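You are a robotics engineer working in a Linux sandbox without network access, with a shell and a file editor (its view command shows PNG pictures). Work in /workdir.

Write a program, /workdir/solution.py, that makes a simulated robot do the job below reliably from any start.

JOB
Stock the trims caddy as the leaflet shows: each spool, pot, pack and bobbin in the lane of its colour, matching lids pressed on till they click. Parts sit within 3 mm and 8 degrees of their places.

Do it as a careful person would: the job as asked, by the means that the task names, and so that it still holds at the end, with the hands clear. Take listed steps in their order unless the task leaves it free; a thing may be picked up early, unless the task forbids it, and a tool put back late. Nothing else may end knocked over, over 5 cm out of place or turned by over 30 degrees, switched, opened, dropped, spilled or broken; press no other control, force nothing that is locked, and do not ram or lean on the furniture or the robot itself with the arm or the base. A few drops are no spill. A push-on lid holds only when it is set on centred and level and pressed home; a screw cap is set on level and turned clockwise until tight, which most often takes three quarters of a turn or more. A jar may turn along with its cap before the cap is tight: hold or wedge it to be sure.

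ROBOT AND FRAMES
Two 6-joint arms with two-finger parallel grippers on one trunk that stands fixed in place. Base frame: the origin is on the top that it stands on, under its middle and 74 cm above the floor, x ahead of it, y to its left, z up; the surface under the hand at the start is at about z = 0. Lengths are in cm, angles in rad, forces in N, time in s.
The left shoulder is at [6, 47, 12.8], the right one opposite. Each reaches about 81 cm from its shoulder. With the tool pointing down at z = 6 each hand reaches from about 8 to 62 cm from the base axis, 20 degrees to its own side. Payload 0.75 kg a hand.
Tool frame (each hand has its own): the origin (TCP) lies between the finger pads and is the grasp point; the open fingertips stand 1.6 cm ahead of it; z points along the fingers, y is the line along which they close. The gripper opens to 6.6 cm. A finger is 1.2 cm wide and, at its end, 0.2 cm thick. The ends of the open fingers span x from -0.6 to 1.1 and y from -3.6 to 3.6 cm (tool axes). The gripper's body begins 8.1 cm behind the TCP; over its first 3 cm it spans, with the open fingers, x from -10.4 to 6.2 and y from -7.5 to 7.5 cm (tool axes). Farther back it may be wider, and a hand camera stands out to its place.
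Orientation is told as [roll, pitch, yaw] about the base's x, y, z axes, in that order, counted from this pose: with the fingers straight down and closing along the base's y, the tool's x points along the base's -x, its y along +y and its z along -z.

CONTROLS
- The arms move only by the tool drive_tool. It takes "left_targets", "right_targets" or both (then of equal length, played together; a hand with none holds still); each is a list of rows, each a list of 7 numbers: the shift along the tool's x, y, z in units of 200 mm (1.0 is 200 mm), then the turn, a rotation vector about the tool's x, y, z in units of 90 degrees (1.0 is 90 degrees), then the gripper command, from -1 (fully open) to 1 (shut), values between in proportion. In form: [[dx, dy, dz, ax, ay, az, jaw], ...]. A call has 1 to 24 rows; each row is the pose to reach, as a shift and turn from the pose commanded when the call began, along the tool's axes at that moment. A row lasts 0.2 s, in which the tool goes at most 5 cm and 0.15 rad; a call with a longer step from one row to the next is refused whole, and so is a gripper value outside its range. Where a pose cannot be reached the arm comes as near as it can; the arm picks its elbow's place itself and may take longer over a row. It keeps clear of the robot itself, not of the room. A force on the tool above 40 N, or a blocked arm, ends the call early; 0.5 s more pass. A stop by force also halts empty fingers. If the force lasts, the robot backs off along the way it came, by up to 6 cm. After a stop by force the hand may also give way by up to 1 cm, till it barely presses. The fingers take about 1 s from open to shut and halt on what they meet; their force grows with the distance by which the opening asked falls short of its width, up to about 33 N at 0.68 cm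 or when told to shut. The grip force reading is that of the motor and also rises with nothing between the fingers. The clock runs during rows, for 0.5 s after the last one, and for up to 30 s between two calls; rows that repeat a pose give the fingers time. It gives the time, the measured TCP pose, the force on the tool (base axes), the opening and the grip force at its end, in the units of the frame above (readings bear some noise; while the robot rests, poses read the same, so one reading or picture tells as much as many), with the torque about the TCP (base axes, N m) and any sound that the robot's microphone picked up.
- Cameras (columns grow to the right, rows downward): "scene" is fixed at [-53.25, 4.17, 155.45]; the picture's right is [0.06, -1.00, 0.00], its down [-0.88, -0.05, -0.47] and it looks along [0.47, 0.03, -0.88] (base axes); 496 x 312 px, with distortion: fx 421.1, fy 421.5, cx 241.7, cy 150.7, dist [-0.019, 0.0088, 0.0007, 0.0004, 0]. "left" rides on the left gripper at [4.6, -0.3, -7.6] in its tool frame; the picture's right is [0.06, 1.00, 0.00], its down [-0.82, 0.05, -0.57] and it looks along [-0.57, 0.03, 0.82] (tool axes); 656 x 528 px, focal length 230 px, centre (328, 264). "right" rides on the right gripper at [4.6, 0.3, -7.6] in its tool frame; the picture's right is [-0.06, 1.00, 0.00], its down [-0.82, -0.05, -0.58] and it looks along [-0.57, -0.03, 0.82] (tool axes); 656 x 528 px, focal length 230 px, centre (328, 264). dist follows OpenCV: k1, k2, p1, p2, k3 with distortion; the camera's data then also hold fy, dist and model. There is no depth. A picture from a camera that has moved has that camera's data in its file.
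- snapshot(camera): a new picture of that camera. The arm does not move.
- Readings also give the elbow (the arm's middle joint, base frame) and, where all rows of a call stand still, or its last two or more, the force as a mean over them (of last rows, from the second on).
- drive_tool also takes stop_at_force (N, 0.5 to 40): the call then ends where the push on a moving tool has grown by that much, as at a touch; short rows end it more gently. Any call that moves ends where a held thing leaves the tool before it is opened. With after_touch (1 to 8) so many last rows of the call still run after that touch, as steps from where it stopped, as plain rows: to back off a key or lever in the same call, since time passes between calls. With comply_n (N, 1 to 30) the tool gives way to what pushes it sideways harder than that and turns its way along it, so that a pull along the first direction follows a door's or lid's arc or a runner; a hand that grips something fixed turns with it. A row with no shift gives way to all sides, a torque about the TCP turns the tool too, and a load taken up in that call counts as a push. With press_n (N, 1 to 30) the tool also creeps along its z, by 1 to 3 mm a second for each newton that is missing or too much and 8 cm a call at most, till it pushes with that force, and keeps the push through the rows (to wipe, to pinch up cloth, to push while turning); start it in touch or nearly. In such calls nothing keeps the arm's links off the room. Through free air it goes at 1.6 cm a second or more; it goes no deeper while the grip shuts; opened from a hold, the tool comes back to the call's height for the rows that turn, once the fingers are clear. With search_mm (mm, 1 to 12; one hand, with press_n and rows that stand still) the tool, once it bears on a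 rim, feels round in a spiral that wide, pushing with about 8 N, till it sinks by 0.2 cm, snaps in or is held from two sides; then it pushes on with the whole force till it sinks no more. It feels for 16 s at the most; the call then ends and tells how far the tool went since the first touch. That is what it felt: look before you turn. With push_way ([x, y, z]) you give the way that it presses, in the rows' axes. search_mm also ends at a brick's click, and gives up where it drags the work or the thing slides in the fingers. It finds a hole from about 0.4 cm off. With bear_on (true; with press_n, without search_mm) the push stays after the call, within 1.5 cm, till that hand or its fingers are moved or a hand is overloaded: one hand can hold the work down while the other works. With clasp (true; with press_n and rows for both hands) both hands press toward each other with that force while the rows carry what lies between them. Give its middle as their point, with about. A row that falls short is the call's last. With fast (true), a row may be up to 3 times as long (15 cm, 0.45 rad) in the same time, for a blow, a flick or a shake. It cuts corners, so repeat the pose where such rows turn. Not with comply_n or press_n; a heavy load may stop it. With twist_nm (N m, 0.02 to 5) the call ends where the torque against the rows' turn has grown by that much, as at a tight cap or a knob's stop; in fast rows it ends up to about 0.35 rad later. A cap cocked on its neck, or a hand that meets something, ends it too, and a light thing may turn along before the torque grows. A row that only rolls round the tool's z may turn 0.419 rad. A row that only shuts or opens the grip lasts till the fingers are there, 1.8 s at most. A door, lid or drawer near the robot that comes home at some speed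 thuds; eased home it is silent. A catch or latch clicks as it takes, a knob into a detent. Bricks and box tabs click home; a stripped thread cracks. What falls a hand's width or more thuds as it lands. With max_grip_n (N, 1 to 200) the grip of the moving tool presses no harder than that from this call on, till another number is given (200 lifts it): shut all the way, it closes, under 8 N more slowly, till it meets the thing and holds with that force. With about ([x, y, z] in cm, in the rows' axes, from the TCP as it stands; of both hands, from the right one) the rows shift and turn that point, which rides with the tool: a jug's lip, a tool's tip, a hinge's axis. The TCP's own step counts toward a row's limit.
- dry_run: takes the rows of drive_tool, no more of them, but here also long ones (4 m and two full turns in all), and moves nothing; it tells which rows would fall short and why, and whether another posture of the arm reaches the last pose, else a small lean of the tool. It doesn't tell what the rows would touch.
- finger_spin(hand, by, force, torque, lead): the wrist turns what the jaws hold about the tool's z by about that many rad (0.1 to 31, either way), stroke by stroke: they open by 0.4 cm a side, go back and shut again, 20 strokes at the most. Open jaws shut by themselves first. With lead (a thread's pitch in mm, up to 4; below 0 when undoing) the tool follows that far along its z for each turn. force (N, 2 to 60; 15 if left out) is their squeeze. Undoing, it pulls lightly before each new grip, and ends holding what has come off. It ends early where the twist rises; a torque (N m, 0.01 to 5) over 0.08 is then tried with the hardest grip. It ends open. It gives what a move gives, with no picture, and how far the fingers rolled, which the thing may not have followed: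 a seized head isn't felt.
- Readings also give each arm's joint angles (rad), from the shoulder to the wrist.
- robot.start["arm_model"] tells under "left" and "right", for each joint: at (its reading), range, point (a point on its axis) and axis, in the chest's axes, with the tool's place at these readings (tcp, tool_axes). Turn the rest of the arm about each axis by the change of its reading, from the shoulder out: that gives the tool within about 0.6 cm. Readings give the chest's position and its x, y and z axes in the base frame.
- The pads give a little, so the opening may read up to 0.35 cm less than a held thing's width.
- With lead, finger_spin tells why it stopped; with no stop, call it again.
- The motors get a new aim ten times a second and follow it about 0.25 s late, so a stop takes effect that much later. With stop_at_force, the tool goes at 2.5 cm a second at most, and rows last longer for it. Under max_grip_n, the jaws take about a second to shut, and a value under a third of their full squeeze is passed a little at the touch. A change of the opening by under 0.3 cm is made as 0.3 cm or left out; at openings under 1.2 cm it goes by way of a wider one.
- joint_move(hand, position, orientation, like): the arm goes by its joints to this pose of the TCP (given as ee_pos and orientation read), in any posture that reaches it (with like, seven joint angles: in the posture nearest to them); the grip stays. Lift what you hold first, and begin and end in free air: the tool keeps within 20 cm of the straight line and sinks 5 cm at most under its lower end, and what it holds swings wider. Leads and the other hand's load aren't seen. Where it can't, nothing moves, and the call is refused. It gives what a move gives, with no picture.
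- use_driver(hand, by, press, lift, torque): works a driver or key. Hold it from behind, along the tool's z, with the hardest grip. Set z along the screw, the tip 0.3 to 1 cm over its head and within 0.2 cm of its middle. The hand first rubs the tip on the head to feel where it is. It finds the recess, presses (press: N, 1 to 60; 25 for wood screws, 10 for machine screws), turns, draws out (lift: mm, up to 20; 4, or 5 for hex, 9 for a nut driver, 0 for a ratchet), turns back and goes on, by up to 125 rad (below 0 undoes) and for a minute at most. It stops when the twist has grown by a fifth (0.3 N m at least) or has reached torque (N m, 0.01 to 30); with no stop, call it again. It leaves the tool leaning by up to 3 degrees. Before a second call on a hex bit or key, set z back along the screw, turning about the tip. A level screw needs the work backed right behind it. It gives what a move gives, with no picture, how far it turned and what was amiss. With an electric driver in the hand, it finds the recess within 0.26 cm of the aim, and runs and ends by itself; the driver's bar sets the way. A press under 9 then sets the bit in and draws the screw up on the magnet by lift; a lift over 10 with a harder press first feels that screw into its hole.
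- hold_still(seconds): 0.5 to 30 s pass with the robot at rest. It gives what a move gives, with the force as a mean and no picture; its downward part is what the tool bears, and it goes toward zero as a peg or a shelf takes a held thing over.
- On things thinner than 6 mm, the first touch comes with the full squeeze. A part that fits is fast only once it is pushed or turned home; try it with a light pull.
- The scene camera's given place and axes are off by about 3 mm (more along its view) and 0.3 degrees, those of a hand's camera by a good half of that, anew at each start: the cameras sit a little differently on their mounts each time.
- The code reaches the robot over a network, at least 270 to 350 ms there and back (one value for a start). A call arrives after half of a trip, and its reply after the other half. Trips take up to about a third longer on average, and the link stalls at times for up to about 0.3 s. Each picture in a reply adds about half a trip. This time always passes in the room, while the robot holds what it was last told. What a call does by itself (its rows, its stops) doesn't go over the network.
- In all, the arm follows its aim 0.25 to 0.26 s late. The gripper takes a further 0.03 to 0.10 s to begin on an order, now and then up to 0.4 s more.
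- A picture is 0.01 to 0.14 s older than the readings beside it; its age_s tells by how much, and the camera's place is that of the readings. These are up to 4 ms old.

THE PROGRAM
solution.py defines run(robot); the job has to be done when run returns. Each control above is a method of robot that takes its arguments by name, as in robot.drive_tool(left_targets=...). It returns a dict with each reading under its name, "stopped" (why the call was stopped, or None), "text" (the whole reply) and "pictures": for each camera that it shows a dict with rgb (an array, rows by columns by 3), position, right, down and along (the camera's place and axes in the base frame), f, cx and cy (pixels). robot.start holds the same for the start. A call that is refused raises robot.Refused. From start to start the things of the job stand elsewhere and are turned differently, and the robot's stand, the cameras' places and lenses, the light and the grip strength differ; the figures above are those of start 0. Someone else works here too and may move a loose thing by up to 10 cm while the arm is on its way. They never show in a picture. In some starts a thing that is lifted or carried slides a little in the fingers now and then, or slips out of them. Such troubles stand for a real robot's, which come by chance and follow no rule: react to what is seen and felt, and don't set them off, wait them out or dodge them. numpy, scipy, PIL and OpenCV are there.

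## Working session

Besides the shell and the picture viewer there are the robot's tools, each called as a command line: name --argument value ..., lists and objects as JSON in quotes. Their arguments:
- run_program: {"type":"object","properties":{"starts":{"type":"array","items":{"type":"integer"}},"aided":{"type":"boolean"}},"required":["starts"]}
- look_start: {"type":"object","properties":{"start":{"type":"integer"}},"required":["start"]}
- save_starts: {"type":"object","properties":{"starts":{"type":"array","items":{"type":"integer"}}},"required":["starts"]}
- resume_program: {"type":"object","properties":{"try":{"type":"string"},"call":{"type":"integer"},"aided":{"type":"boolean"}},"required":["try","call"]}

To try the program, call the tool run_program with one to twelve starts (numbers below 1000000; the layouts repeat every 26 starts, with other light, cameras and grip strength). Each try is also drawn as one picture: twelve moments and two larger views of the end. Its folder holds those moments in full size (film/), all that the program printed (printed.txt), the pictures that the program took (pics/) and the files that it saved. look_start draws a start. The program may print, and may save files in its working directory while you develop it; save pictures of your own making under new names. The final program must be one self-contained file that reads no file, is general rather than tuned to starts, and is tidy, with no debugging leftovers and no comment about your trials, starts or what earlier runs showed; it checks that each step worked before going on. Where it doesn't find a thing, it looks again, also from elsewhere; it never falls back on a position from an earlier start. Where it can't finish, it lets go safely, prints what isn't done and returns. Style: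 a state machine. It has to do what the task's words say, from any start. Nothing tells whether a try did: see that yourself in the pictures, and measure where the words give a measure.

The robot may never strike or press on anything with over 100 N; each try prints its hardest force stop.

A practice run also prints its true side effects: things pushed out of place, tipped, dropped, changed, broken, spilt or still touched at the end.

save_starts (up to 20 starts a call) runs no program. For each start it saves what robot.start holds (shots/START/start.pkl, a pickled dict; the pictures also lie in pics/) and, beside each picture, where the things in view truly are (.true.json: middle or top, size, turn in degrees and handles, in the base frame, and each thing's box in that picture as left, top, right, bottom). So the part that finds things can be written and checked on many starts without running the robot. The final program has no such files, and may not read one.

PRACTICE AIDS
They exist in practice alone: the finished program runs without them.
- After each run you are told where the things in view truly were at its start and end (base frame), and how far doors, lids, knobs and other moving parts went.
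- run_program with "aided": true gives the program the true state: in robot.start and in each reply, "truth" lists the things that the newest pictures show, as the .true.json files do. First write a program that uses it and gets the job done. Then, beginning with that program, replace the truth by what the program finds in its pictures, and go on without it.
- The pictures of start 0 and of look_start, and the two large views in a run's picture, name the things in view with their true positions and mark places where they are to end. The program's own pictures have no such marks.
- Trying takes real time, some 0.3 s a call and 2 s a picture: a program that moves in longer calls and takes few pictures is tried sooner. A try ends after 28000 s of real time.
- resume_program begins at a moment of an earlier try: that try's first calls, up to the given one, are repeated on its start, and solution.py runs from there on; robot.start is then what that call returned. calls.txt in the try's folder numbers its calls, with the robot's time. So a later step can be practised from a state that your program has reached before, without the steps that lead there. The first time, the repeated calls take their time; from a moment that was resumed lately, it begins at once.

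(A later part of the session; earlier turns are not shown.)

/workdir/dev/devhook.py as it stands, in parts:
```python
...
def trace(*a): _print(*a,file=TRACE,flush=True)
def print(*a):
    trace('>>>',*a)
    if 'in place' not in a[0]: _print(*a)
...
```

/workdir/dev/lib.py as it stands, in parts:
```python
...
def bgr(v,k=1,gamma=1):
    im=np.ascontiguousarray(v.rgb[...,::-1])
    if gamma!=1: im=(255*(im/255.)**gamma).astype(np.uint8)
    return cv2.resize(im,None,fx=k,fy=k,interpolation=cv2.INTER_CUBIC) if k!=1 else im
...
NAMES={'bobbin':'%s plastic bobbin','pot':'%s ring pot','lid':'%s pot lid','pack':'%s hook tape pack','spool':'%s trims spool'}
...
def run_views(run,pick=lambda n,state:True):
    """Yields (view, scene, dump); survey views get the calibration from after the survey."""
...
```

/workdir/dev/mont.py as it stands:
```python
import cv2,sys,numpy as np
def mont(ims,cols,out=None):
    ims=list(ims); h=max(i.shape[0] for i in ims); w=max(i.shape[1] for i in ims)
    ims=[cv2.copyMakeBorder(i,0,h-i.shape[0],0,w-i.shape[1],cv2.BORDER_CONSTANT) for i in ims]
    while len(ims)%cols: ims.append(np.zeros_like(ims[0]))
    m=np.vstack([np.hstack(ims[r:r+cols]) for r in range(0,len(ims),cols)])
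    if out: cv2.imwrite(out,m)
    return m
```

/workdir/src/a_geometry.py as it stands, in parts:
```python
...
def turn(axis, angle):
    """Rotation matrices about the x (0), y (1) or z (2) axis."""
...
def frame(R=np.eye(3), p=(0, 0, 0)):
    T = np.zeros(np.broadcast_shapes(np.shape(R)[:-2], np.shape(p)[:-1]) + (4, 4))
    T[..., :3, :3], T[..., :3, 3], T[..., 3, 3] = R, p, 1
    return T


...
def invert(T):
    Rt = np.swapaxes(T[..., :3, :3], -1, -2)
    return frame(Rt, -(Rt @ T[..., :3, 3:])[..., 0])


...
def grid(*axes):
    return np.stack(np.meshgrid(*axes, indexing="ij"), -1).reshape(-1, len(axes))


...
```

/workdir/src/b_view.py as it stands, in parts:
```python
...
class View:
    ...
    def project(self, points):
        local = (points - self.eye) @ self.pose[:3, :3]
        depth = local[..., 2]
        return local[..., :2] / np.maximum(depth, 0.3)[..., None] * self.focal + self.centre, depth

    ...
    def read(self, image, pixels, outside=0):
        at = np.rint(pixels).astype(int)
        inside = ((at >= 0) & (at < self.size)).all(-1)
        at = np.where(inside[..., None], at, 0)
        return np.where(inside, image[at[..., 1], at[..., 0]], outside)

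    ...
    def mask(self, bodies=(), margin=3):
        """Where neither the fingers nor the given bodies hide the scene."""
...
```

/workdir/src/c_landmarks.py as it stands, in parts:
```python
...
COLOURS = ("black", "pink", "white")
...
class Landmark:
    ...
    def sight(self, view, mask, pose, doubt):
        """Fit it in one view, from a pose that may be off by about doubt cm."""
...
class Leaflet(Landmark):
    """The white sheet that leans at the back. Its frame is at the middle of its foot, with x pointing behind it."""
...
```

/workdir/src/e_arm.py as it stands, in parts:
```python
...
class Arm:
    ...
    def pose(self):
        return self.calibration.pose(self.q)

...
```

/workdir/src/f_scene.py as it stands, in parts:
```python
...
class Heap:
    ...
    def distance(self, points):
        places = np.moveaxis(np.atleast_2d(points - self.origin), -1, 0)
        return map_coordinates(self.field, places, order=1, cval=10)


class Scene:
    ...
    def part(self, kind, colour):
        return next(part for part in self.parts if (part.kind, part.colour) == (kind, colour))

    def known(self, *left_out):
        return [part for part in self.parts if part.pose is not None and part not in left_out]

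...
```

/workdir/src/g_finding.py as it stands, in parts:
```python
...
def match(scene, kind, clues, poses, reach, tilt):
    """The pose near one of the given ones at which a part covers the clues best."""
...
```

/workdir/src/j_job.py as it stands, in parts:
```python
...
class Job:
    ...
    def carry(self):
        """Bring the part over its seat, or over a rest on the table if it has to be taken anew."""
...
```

run_program --starts '[27,29,33,21,23,46]' --aided true

```text
start 27: the program ran to its end; ended at 967 s after 514 calls; force stops 0; side effects: none; picture: runs/019_start27/film.png
truly, at the start (base frame, cm): trims caddy middle [27.6, 5.3, 2.9], turned -167.0 degrees; black trims spool middle [37.6, 21.9, 2.9], turned 151.0 degrees; black ring pot middle [48.1, -34.9, 2.2], turned -179.0 degrees; black hook tape pack middle [37.1, 43.7, 2.9], turned -131.0 degrees; black plastic bobbin middle [27.0, -20.2, 1.3], turned -66.0 degrees; pink trims spool middle [44.7, 33.7, 3.7], turned -101.0 degrees; pink ring pot middle [43.0, -11.0, 2.2], turned 95.0 degrees; pink hook tape pack middle [31.7, 31.5, 2.9], turned -103.0 degrees; pink plastic bobbin middle [30.3, -15.4, 1.3], turned -46.0 degrees; white trims spool middle [17.3, 20.9, 1.7], turned -14.0 degrees; white ring pot middle [42.8, -26.4, 2.5], turned 68.0 degrees; white hook tape pack middle [28.4, 40.1, 2.9], turned -145.0 degrees; white plastic bobbin middle [11.5, -25.0, 0.5], turned -86.0 degrees; black pot lid middle [23.9, -14.1, 1.3], turned 34.0 degrees; pink pot lid middle [33.6, -30.5, 1.3], turned 104.0 degrees; white pot lid middle [41.3, -18.2, 1.3], turned 151.0 degrees
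truly, at the end (base frame, cm): trims caddy middle [27.6, 5.3, 2.9], turned -167.0 degrees; black trims spool middle [37.3, -0.2, 4.7], turned 119.0 degrees; black ring pot middle [35.8, 6.4, 3.5], turned -91.0 degrees; black hook tape pack middle [34.5, 11.6, 3.9], turned -167.0 degrees; black plastic bobbin middle [33.6, 15.4, 2.3], turned -14.0 degrees; pink trims spool middle [29.3, -2.1, 4.7], turned -143.0 degrees; pink ring pot middle [27.7, 4.4, 3.5], turned 90.0 degrees; pink hook tape pack middle [26.5, 9.8, 3.9], turned -167.0 degrees; pink plastic bobbin middle [25.6, 13.5, 2.3], turned 14.0 degrees; white trims spool middle [21.3, -3.8, 4.7], turned -109.0 degrees; white ring pot middle [19.8, 2.6, 3.5], turned 117.0 degrees; white hook tape pack middle [18.5, 7.9, 3.9], turned -167.0 degrees; white plastic bobbin middle [17.6, 11.5, 2.3], turned -130.0 degrees; black pot lid middle [35.8, 6.4, 4.9], turned 56.0 degrees; pink pot lid middle [27.7, 4.4, 4.9], turned 131.0 degrees; white pot lid middle [19.8, 2.6, 4.9], turned -175.0 degrees
The caddy is stocked.

start 29: the program ran to its end; ended at 1112 s after 581 calls; force stops 0; side effects: none; picture: runs/019_start29/film.png
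truly, at the start (base frame, cm): trims caddy middle [32.2, -1.8, 2.9], turned -91.0 degrees; black trims spool middle [47.7, 34.6, 3.7], turned -171.0 degrees; black ring pot middle [45.1, -37.6, 2.5], turned -155.0 degrees; black hook tape pack middle [33.9, 43.4, 0.8], turned -178.0 degrees; black plastic bobbin middle [21.2, -27.2, 1.0], turned 57.0 degrees; pink trims spool middle [24.1, 15.5, 2.9], turned -101.0 degrees; pink ring pot middle [44.0, -20.8, 2.5], turned 90.0 degrees; pink hook tape pack middle [32.2, 25.2, 2.9], turned 161.0 degrees; pink plastic bobbin middle [21.6, -21.4, 1.2], turned -175.0 degrees; white trims spool middle [40.4, 15.3, 1.7], turned 159.0 degrees; white ring pot middle [28.4, -18.8, 2.5], turned 41.0 degrees; white hook tape pack middle [24.4, 35.4, 2.9], turned 176.0 degrees; white plastic bobbin middle [22.0, -41.0, 0.5], turned -165.0 degrees; black pot lid middle [43.3, -30.8, 1.3], turned -148.0 degrees; pink pot lid middle [33.1, -27.7, 1.3], turned 175.0 degrees; white pot lid middle [35.5, -20.8, 1.3], turned 90.0 degrees
truly, at the end (base frame, cm): trims caddy middle [32.2, -1.8, 2.9], turned -91.0 degrees; black trims spool middle [39.8, 6.2, 4.7], turned 152.0 degrees; black ring pot middle [33.1, 6.3, 3.5], turned -111.0 degrees; black hook tape pack middle [27.8, 6.6, 3.9], turned 90.0 degrees; black plastic bobbin middle [23.9, 6.5, 2.3], turned 62.0 degrees; pink trims spool middle [39.7, -1.9, 4.7], turned -111.0 degrees; pink ring pot middle [33.0, -1.7, 3.5], turned 106.0 degrees; pink hook tape pack middle [27.5, -1.7, 3.9], turned 89.0 degrees; pink plastic bobbin middle [23.8, -1.7, 2.3], turned 98.0 degrees; white trims spool middle [39.6, -10.2, 4.7], turned 120.0 degrees; white ring pot middle [32.8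, -10.0, 3.5], turned 51.0 degrees; white hook tape pack middle [27.5, -10.0, 3.9], turned -91.0 degrees; white plastic bobbin middle [23.6, -9.8, 2.3], turned 148.0 degrees; black pot lid middle [33.1, 6.3, 4.9], turned -115.0 degrees; pink pot lid middle [33.0, -1.7, 4.9], turned -169.0 degrees; white pot lid middle [32.8, -10.0, 4.9], turned 106.0 degrees
pink bobbin: the fingers did not close on it
The caddy is stocked.

start 33: the program ran to its end; ended at 1064 s after 548 calls; force stops 0; side effects: none; picture: runs/019_start33/film.png
truly, at the start (base frame, cm): trims caddy middle [34.7, 9.4, 2.9], turned -91.0 degrees; black trims spool middle [41.2, 45.5, 3.7], turned -115.0 degrees; black ring pot middle [48.4, -24.7, 2.5], turned 82.0 degrees; black hook tape pack middle [43.7, 26.1, 2.1], turned -1.0 degrees; black plastic bobbin middle [24.8, -29.7, 1.0], turned -77.0 degrees; pink trims spool middle [36.9, 26.1, 2.9], turned -53.0 degrees; pink ring pot middle [44.5, -7.9, 2.5], turned 27.0 degrees; pink hook tape pack middle [27.3, 35.7, 2.9], turned -9.0 degrees; pink plastic bobbin middle [26.9, -7.7, 1.3], turned -75.0 degrees; white trims spool middle [53.8, 44.9, 1.7], turned -93.0 degrees; white ring pot middle [37.4, -25.5, 2.5], turned 110.0 degrees; white hook tape pack middle [27.0, 48.2, 2.9], turned 67.0 degrees; white plastic bobbin middle [12.3, -18.7, 0.5], turned -60.0 degrees; black pot lid middle [34.4, -18.6, 1.3], turned 10.0 degrees; pink pot lid middle [21.6, -15.7, 1.2], turned -80.0 degrees; white pot lid middle [37.3, -8.3, 1.3], turned -91.0 degrees
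truly, at the end (base frame, cm): trims caddy middle [34.7, 9.4, 2.9], turned -91.0 degrees; black trims spool middle [42.4, 17.5, 4.7], turned -149.0 degrees; black ring pot middle [35.6, 17.7, 3.5], turned 152.0 degrees; black hook tape pack middle [30.2, 17.7, 3.9], turned -91.0 degrees; black plastic bobbin middle [26.4, 17.7, 2.3], turned 152.0 degrees; pink trims spool middle [42.2, 9.2, 4.7], turned -62.0 degrees; pink ring pot middle [35.5, 9.3, 3.5], turned 45.0 degrees; pink hook tape pack middle [30.0, 9.4, 3.9], turned -91.0 degrees; pink plastic bobbin middle [26.3, 9.6, 2.3], turned -17.0 degrees; white trims spool middle [42.1, 1.1, 4.7], turned -133.0 degrees; white ring pot middle [35.3, 1.1, 3.5], turned 127.0 degrees; white hook tape pack middle [30.0, 1.3, 3.9], turned 89.0 degrees; white plastic bobbin middle [26.2, 1.3, 2.3], turned -128.0 degrees; black pot lid middle [35.6, 17.7, 4.9], turned 73.0 degrees; pink pot lid middle [35.5, 9.3, 4.9], turned -175.0 degrees; white pot lid middle [35.3, 1.1, 4.9], turned -83.0 degrees
The caddy is stocked.

start 21: the program ran to its end; ended at 1001 s after 526 calls; force stops 0; side effects: none; picture: runs/019_start21/film.png
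truly, at the start (base frame, cm): trims caddy middle [27.6, 0.7, 2.9], turned 3.0 degrees; black trims spool middle [46.8, 28.6, 3.7], turned 21.0 degrees; black hook tape pack middle [42.7, 43.7, 2.1], turned -154.0 degrees; black plastic bobbin middle [23.3, -36.4, 1.3], turned -49.0 degrees; pink trims spool middle [42.7, 19.8, 3.7], turned 173.0 degrees; pink ring pot middle [38.7, -17.7, 2.5], turned -88.0 degrees; pink hook tape pack middle [28.1, 43.7, 1.1], turned -24.0 degrees; pink plastic bobbin middle [24.7, -15.9, 0.9], turned 159.0 degrees; white trims spool middle [29.5, 16.2, 2.9], turned -137.0 degrees; white ring pot middle [44.0, -28.0, 2.5], turned 90.0 degrees; white hook tape pack middle [25.6, 27.7, 2.9], turned -173.0 degrees; white plastic bobbin middle [26.2, -26.1, 1.3], turned -33.0 degrees; black pot lid middle [33.7, -28.6, 1.3], turned -145.0 degrees; pink pot lid middle [34.9, -38.1, 1.3], turned 120.0 degrees; white pot lid middle [32.2, -18.6, 1.3], turned 105.0 degrees; pot board middle [35.5, -28.0, 0.4], turned -90.0 degrees
truly, at the end (base frame, cm): trims caddy middle [18.5, 2.6, 2.9], turned 7.0 degrees; black trims spool middle [9.5, 9.1, 4.7], turned -39.0 degrees; black ring pot middle [10.3, 2.4, 3.5], turned -119.0 degrees; black hook tape pack middle [10.9, -2.8, 3.9], turned -173.0 degrees; black plastic bobbin middle [11.4, -6.6, 2.3], turned 3.0 degrees; pink trims spool middle [17.7, 10.2, 4.7], turned 145.0 degrees; pink ring pot middle [18.4, 3.5, 3.5], turned -46.0 degrees; pink hook tape pack middle [19.0, -1.9, 3.9], turned -173.0 degrees; pink plastic bobbin middle [19.5, -5.7, 2.3], turned 156.0 degrees; white trims spool middle [25.8, 11.1, 4.7], turned -143.0 degrees; white ring pot middle [26.6, 4.4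, 3.5], turned 138.0 degrees; white hook tape pack middle [27.2, -1.0, 3.9], turned -173.0 degrees; white plastic bobbin middle [27.6, -4.7, 2.3], turned 12.0 degrees; black pot lid middle [10.3, 2.4, 4.9], turned -126.0 degrees; pink pot lid middle [18.4, 3.5, 4.9], turned -176.0 degrees; white pot lid middle [26.6, 4.4, 4.9], turned 120.0 degrees
The caddy is stocked.

start 23: the program ran to its end; ended at 996 s after 506 calls; force stops 0; side effects: none; picture: runs/019_start23/film.png
truly, at the start (base frame, cm): trims caddy middle [33.2, 0.8, 2.9], turned -173.0 degrees; black trims spool middle [26.9, 13.7, 2.5], turned 180.0 degrees; black ring pot middle [45.8, -38.3, 2.5], turned -124.0 degrees; black hook tape pack middle [38.9, 37.7, 2.9], turned 19.0 degrees; black plastic bobbin middle [23.5, -37.1, 1.3], turned -66.0 degrees; pink trims spool middle [49.0, 28.9, 3.7], turned -125.0 degrees; pink ring pot middle [43.4, -19.3, 2.5], turned 28.0 degrees; pink hook tape pack middle [28.9, 29.2, 2.9], turned -176.0 degrees; pink plastic bobbin middle [30.4, -28.4, 1.3], turned 104.0 degrees; white trims spool middle [25.8, 21.9, 3.7], turned 175.0 degrees; white ring pot middle [44.0, -29.4, 2.5], turned 86.0 degrees; white hook tape pack middle [27.1, 34.0, 2.9], turned -92.0 degrees; white plastic bobbin middle [22.4, -28.5, 1.3], turned 67.0 degrees; black pot lid middle [38.7, -38.7, 1.3], turned -90.0 degrees; pink pot lid middle [32.5, -38.4, 1.3], turned 71.0 degrees; white pot lid middle [35.3, -19.3, 1.3], turned -58.0 degrees
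truly, at the end (base frame, cm): trims caddy middle [33.2, 0.7, 2.9], turned -173.0 degrees; black trims spool middle [42.2, -5.7, 4.7], turned 27.0 degrees; black ring pot middle [41.4, 0.8, 3.5], turned -91.0 degrees; black hook tape pack middle [40.8, 6.3, 3.9], turned 7.0 degrees; black plastic bobbin middle [40.4, 10.0, 2.3], turned 14.0 degrees; pink trims spool middle [34.0, -6.8, 4.7], turned -163.0 degrees; pink ring pot middle [33.4, 0.0, 3.5], turned 50.0 degrees; pink hook tape pack middle [32.6, 5.4, 3.9], turned -173.0 degrees; pink plastic bobbin middle [32.2, 9.0, 2.3], turned 124.0 degrees; white trims spool middle [25.9, -7.6, 4.7], turned 162.0 degrees; white ring pot middle [25.1, -1.0, 3.5], turned 125.0 degrees; white hook tape pack middle [24.5, 4.4, 3.9], turned -174.0 degrees; white plastic bobbin middle [24.1, 8.1, 2.3], turned 87.0 degrees; black pot lid middle [41.4, 0.8, 4.9], turned -51.0 degrees; pink pot lid middle [33.4, 0.0, 4.9], turned 112.0 degrees; white pot lid middle [25.1, -1.0, 4.9], turned -39.0 degrees
The caddy is stocked.

start 46: the program ran to its end; ended at 1024 s after 544 calls; force stops 0; side effects: none; picture: runs/019_start46/film.png
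truly, at the start (base frame, cm): trims caddy middle [33.5, -0.3, 2.9], turned -87.0 degrees; black trims spool middle [33.0, 16.4, 3.7], turned 176.0 degrees; black ring pot middle [44.4, -33.9, 2.5], turned -173.0 degrees; black hook tape pack middle [49.5, 34.8, 2.1], turned -86.0 degrees; pink trims spool middle [40.3, 33.4, 3.7], turned 46.0 degrees; pink ring pot middle [44.0, -20.8, 2.5], turned 90.0 degrees; pink hook tape pack middle [31.1, 26.9, 2.9], turned -110.0 degrees; pink plastic bobbin middle [24.4, -21.3, 1.3], turned -11.0 degrees; white trims spool middle [47.4, 27.0, 3.7], turned -103.0 degrees; white ring pot middle [44.0, -28.0, 2.5], turned 90.0 degrees; white hook tape pack middle [24.5, 40.6, 0.8], turned 36.0 degrees; white plastic bobbin middle [21.2, -30.8, 1.0], turned 144.0 degrees; black pot lid middle [35.5, -28.0, 1.3], turned 90.0 degrees; pink pot lid middle [33.5, -37.3, 1.3], turned -70.0 degrees; white pot lid middle [36.6, -20.2, 1.3], turned 58.0 degrees; pot board middle [35.5, -28.0, 0.4], turned -90.0 degrees
truly, at the end (base frame, cm): trims caddy middle [25.6, -2.7, 2.9], turned -87.0 degrees; black trims spool middle [32.6, 5.9, 4.7], turned 163.0 degrees; black ring pot middle [26.0, 5.6, 3.5], turned -151.0 degrees; black hook tape pack middle [20.6, 5.3, 3.9], turned -87.0 degrees; black plastic bobbin middle [16.8, 5.1, 2.3], turned -122.0 degrees; pink trims spool middle [33.1, -2.3, 4.7], turned 7.0 degrees; pink ring pot middle [26.4, -2.5, 3.5], turned 127.0 degrees; pink hook tape pack middle [21.1, -3.0, 3.9], turned -87.0 degrees; pink plastic bobbin middle [17.2, -3.1, 2.3], turned -47.0 degrees; white trims spool middle [33.6, -10.5, 4.7], turned -140.0 degrees; white ring pot middle [26.8, -10.7, 3.5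], turned 117.0 degrees; white hook tape pack middle [21.4, -11.2, 3.9], turned -86.0 degrees; white plastic bobbin middle [17.6, -11.3, 2.3], turned 106.0 degrees; black pot lid middle [26.0, 5.6, 4.9], turned 123.0 degrees; pink pot lid middle [26.4, -2.5, 4.9], turned -22.0 degrees; white pot lid middle [26.8, -10.7, 4.9], turned 66.0 degrees
white bobbin: stopped in row 6 (right hand): the held thing left the tool
The caddy is stocked.
```

```bash
cd /workdir; cp -r src bak/src_v4; cat > dev/sumrun.py <<'EOF'
import sys,re,glob
for d in sorted(glob.glob(f'/workdir/runs/{sys.argv[1]}_*')):
    L=open(d+'/trace.txt').read().splitlines(); out=[]; part=''; cur=None
    for l in L:
        m=re.match(r'\[(\d+) (\d+)s\] (\w+) ?(\w+ \w+)?',l)
        if m:
            st=m[3]
            if st in('approach','press','seek'): part=m[4]; part=part[0]+part.split()[1][:3]
            if st=='insert': cur=[part,0,'']; out.append(cur)
            elif st in('press','seek','find_caddy','recover','set_down'): cur=[st[:4].upper()+':'+part,0,'']; out.append(cur)
            elif st!='release': cur=None
        elif cur:
            if l.startswith('   held'): cur[1]+=1
            if 'feel' in l: cur[2]+='f'
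            if 'PUSH' in l: cur[2]+='P'; k=0
            if l.startswith('      push'):
                k+=1
                if 'True' in l and '!' not in cur[2]: cur[2]+='%d!(%.0f)'%(k,float(re.findall(r'\[(.*?)\]',l)[1].split()[2]))
            if 'seated?' in l and 'False' in l and not cur[0].startswith('SEEK'): cur[2]+='?'
    print(d.split('/')[-1],' '.join('%s%s%s'%(a,b or '',c) for a,b,c in out if c or b!=2 or ':' in a))
EOF
python dev/sumrun.py 019; grep -A6 "PUSH (7" runs/019_start27/trace.txt | head -24
```

```text
019_start21 blid2P PRES:blidP3!(27) plid1P1!(15)? wlid1P2!(19)? bpac2? SET_:ppac
019_start23 SET_:bbob blid2P PRES:blidP3!(27)? plid1P2!(22) wlid1P1!(13) wspo3P
019_start27 SET_:bbob ppot3 wpot3 blid1P2!(18) plid1P2!(17) wlid1P3!(25) SET_:wspo
019_start29 SEEK:pbob RECO:pbob SEEK:pbob pbob3 blid1P3!(22) plid1P2!(21) wlid1P3!(27) SET_:bpac SET_:bpac bpac3 pspo3P
019_start33 SET_:bbob SET_:bpot SET_:blid blid1P3!(24)? plid1P3!(20) wlid1P3!(14) bspo3 SET_:wspo wspo3P
019_start46 RECO:wbob SEEK:wbob blid1P2!(18)? plid1P3!(27) wlid1P3!(27)? ppac3P SET_:wpac SET_:wpac
      PUSH (7, 13, 19) [-0.9  0.9  4.5]
      push #268 [-0.1  0.2 -0.3] [ 1.2  0.3 12.9] False
   #269 drive_tool None snap
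      push #269 [-0.2  0.4 -1.2] [ 2.8 -4.2 18.3] True
      push #270 [ 0.2 -0.5 -1.1] [ 0.5 -0.1  5.2] True
[270 536s] release  true seat [-0. -0.  0.]|0
   Caddy #274 0.72/343 [ 0.  -0.  -0.2 -0.1  0.   0. ]
--
      PUSH (7, 13, 19) [-0.1 -2.7  3.4]
      push #295 [ 0.3  0.4 -0.3] [-1.5 -2.2 11.2] False
   #296 drive_tool None snap
      push #296 [-0.   0.2 -1.5] [-0.1 -0.6 17. ] True
      push #297 [-0.   0.1 -1.3] [-1.4 -2.6  3.5] True
[297 583s] release  true seat [0.1 0.  0. ]|0
   Caddy #301 0.78/500 [-0.   0.3  0.2  0.   0.  -0. ]
--
      PUSH (7, 13, 19) [ 0.5  4.9 10.1]
      push #321 [-0.   0.1 -0.2] [ 2.4  3.9 15.2] False
      push #322 [-0.1 -0.  -0.3] [-0.3 -1.5 18.5] False
   #323 drive_tool None snap
      push #323 [-0.2 -0.3 -1.3] [ 0.1  1.7 25. ] True
      push #324 [-0.1 -0.3 -1.2] [0.5 0.2 8.1] True
[324 628s] release  true seat [0.  0.1 0. ]|0
```

View /workdir/runs/019_start21/film.png

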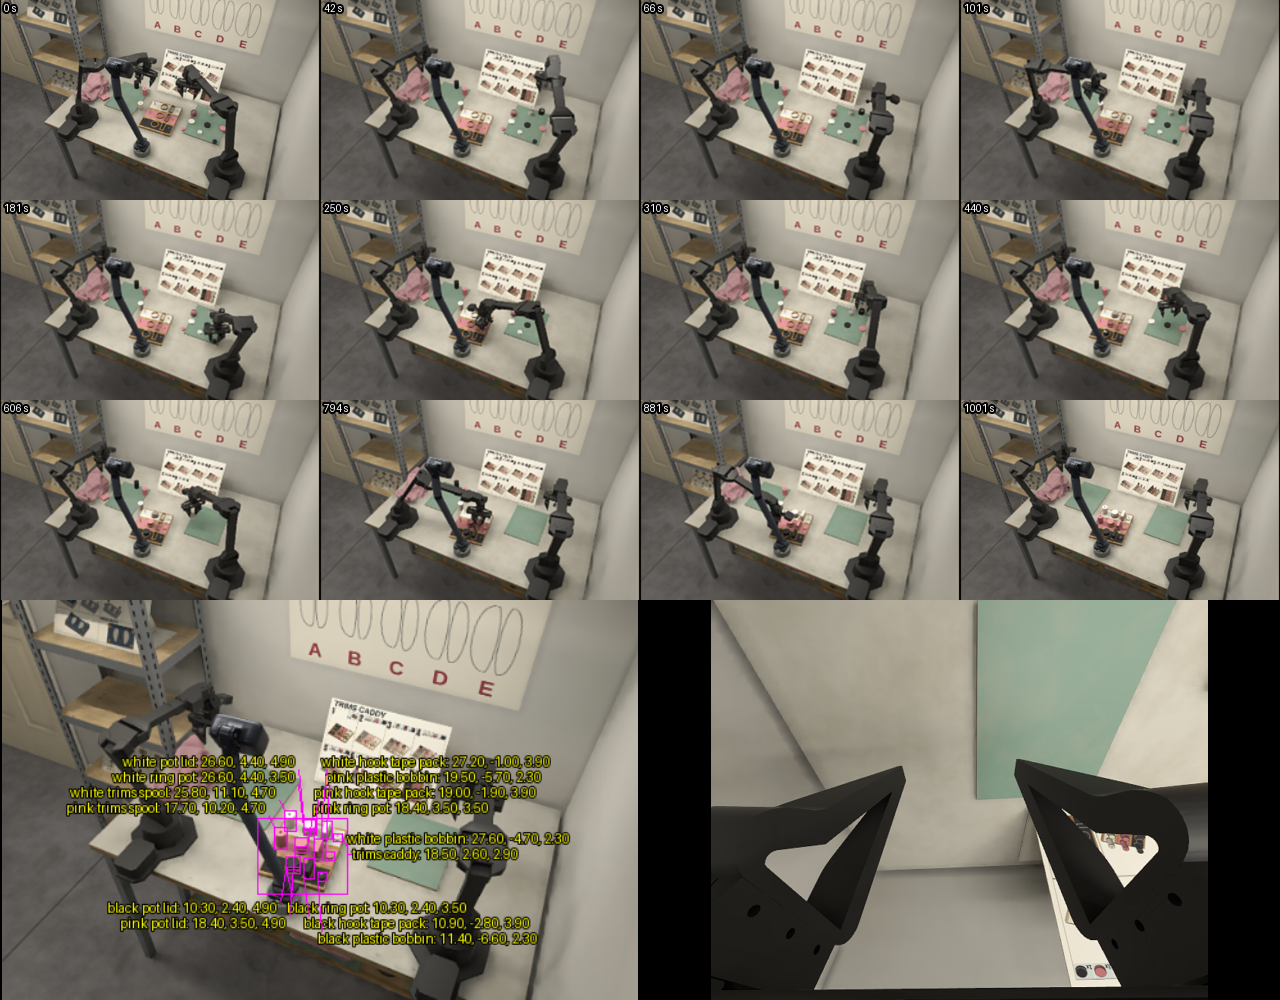

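```bash
cd /workdir; cat > /tmp/t.py <<'EOF'
exec(open('/workdir/dev/lib.py').read())
rows=[]; faces={}
for run in ['019_start27','019_start29','019_start33','019_start21','019_start23','019_start46']:
    best=None
    for v,sc,d in run_views(run,lambda n,s:s in('survey','inspect') ):
        L=sc.leaflet.pose@frame(turn(1,Leaflet.lean)); P=carry(L,grid([0],np.linspace(21,-21,500),np.linspace(29.7,0,354))); u,z=v.project(P); m=(v.read(v.mask(),u)>0)&(z>3)
        s=m.mean()**3/np.linalg.norm(P.mean(0)-v.eye)
        if best is None or s>best[0]: best=s,cv2.remap(bgr(v),u.reshape(500,354,2).transpose(1,0,2).astype(np.float32),None,cv2.INTER_CUBIC)
        if d['state']=='inspect':
            for c in COLOURS:
                t=v.truth.get(NAMES['pack']%c); cad=v.truth.get('trims caddy')
                if not t or not cad: continue
                f=sc.caddy.sight(v,v.mask(sc.known()),sc.caddy.pose,.25)
                T=f.pose@sc.part('pack',c).seat@frame(turn(2,np.radians(t['yaw']-cad['yaw']))); e=carry(invert(T),v.eye[None])[0]; sg=int(np.sign(e[1]))
                P=carry(T,grid(-sg*np.linspace(-2.6,2.6,250),[sg*.79],np.linspace(2.09,-1,150))); u,z=v.project(P); m=v.read(v.mask([o for o in sc.known(sc.part('pack',c)) if distance(o.pose,v.pose)<distance(T,v.pose)]),u)>0
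                s=m.mean()**3*abs(e[1])/np.linalg.norm(e)**2
                if s>faces.get((c,sg),(0,))[0]: faces[c,sg]=s,cv2.remap(bgr(v),u.reshape(250,150,2).transpose(1,0,2).astype(np.float32),None,cv2.INTER_CUBIC)
    rows.append(best[1])
top=np.vstack([np.hstack(rows[:3]),np.hstack(rows[3:]),np.hstack([faces[k][1] for k in sorted(faces)])]); cv2.imwrite('v/a.png',top); print(sorted(faces))
EOF
python /tmp/t.py
```

```text
[('black', -1), ('black', 1), ('pink', -1), ('pink', 1), ('white', -1), ('white', 1)]
```

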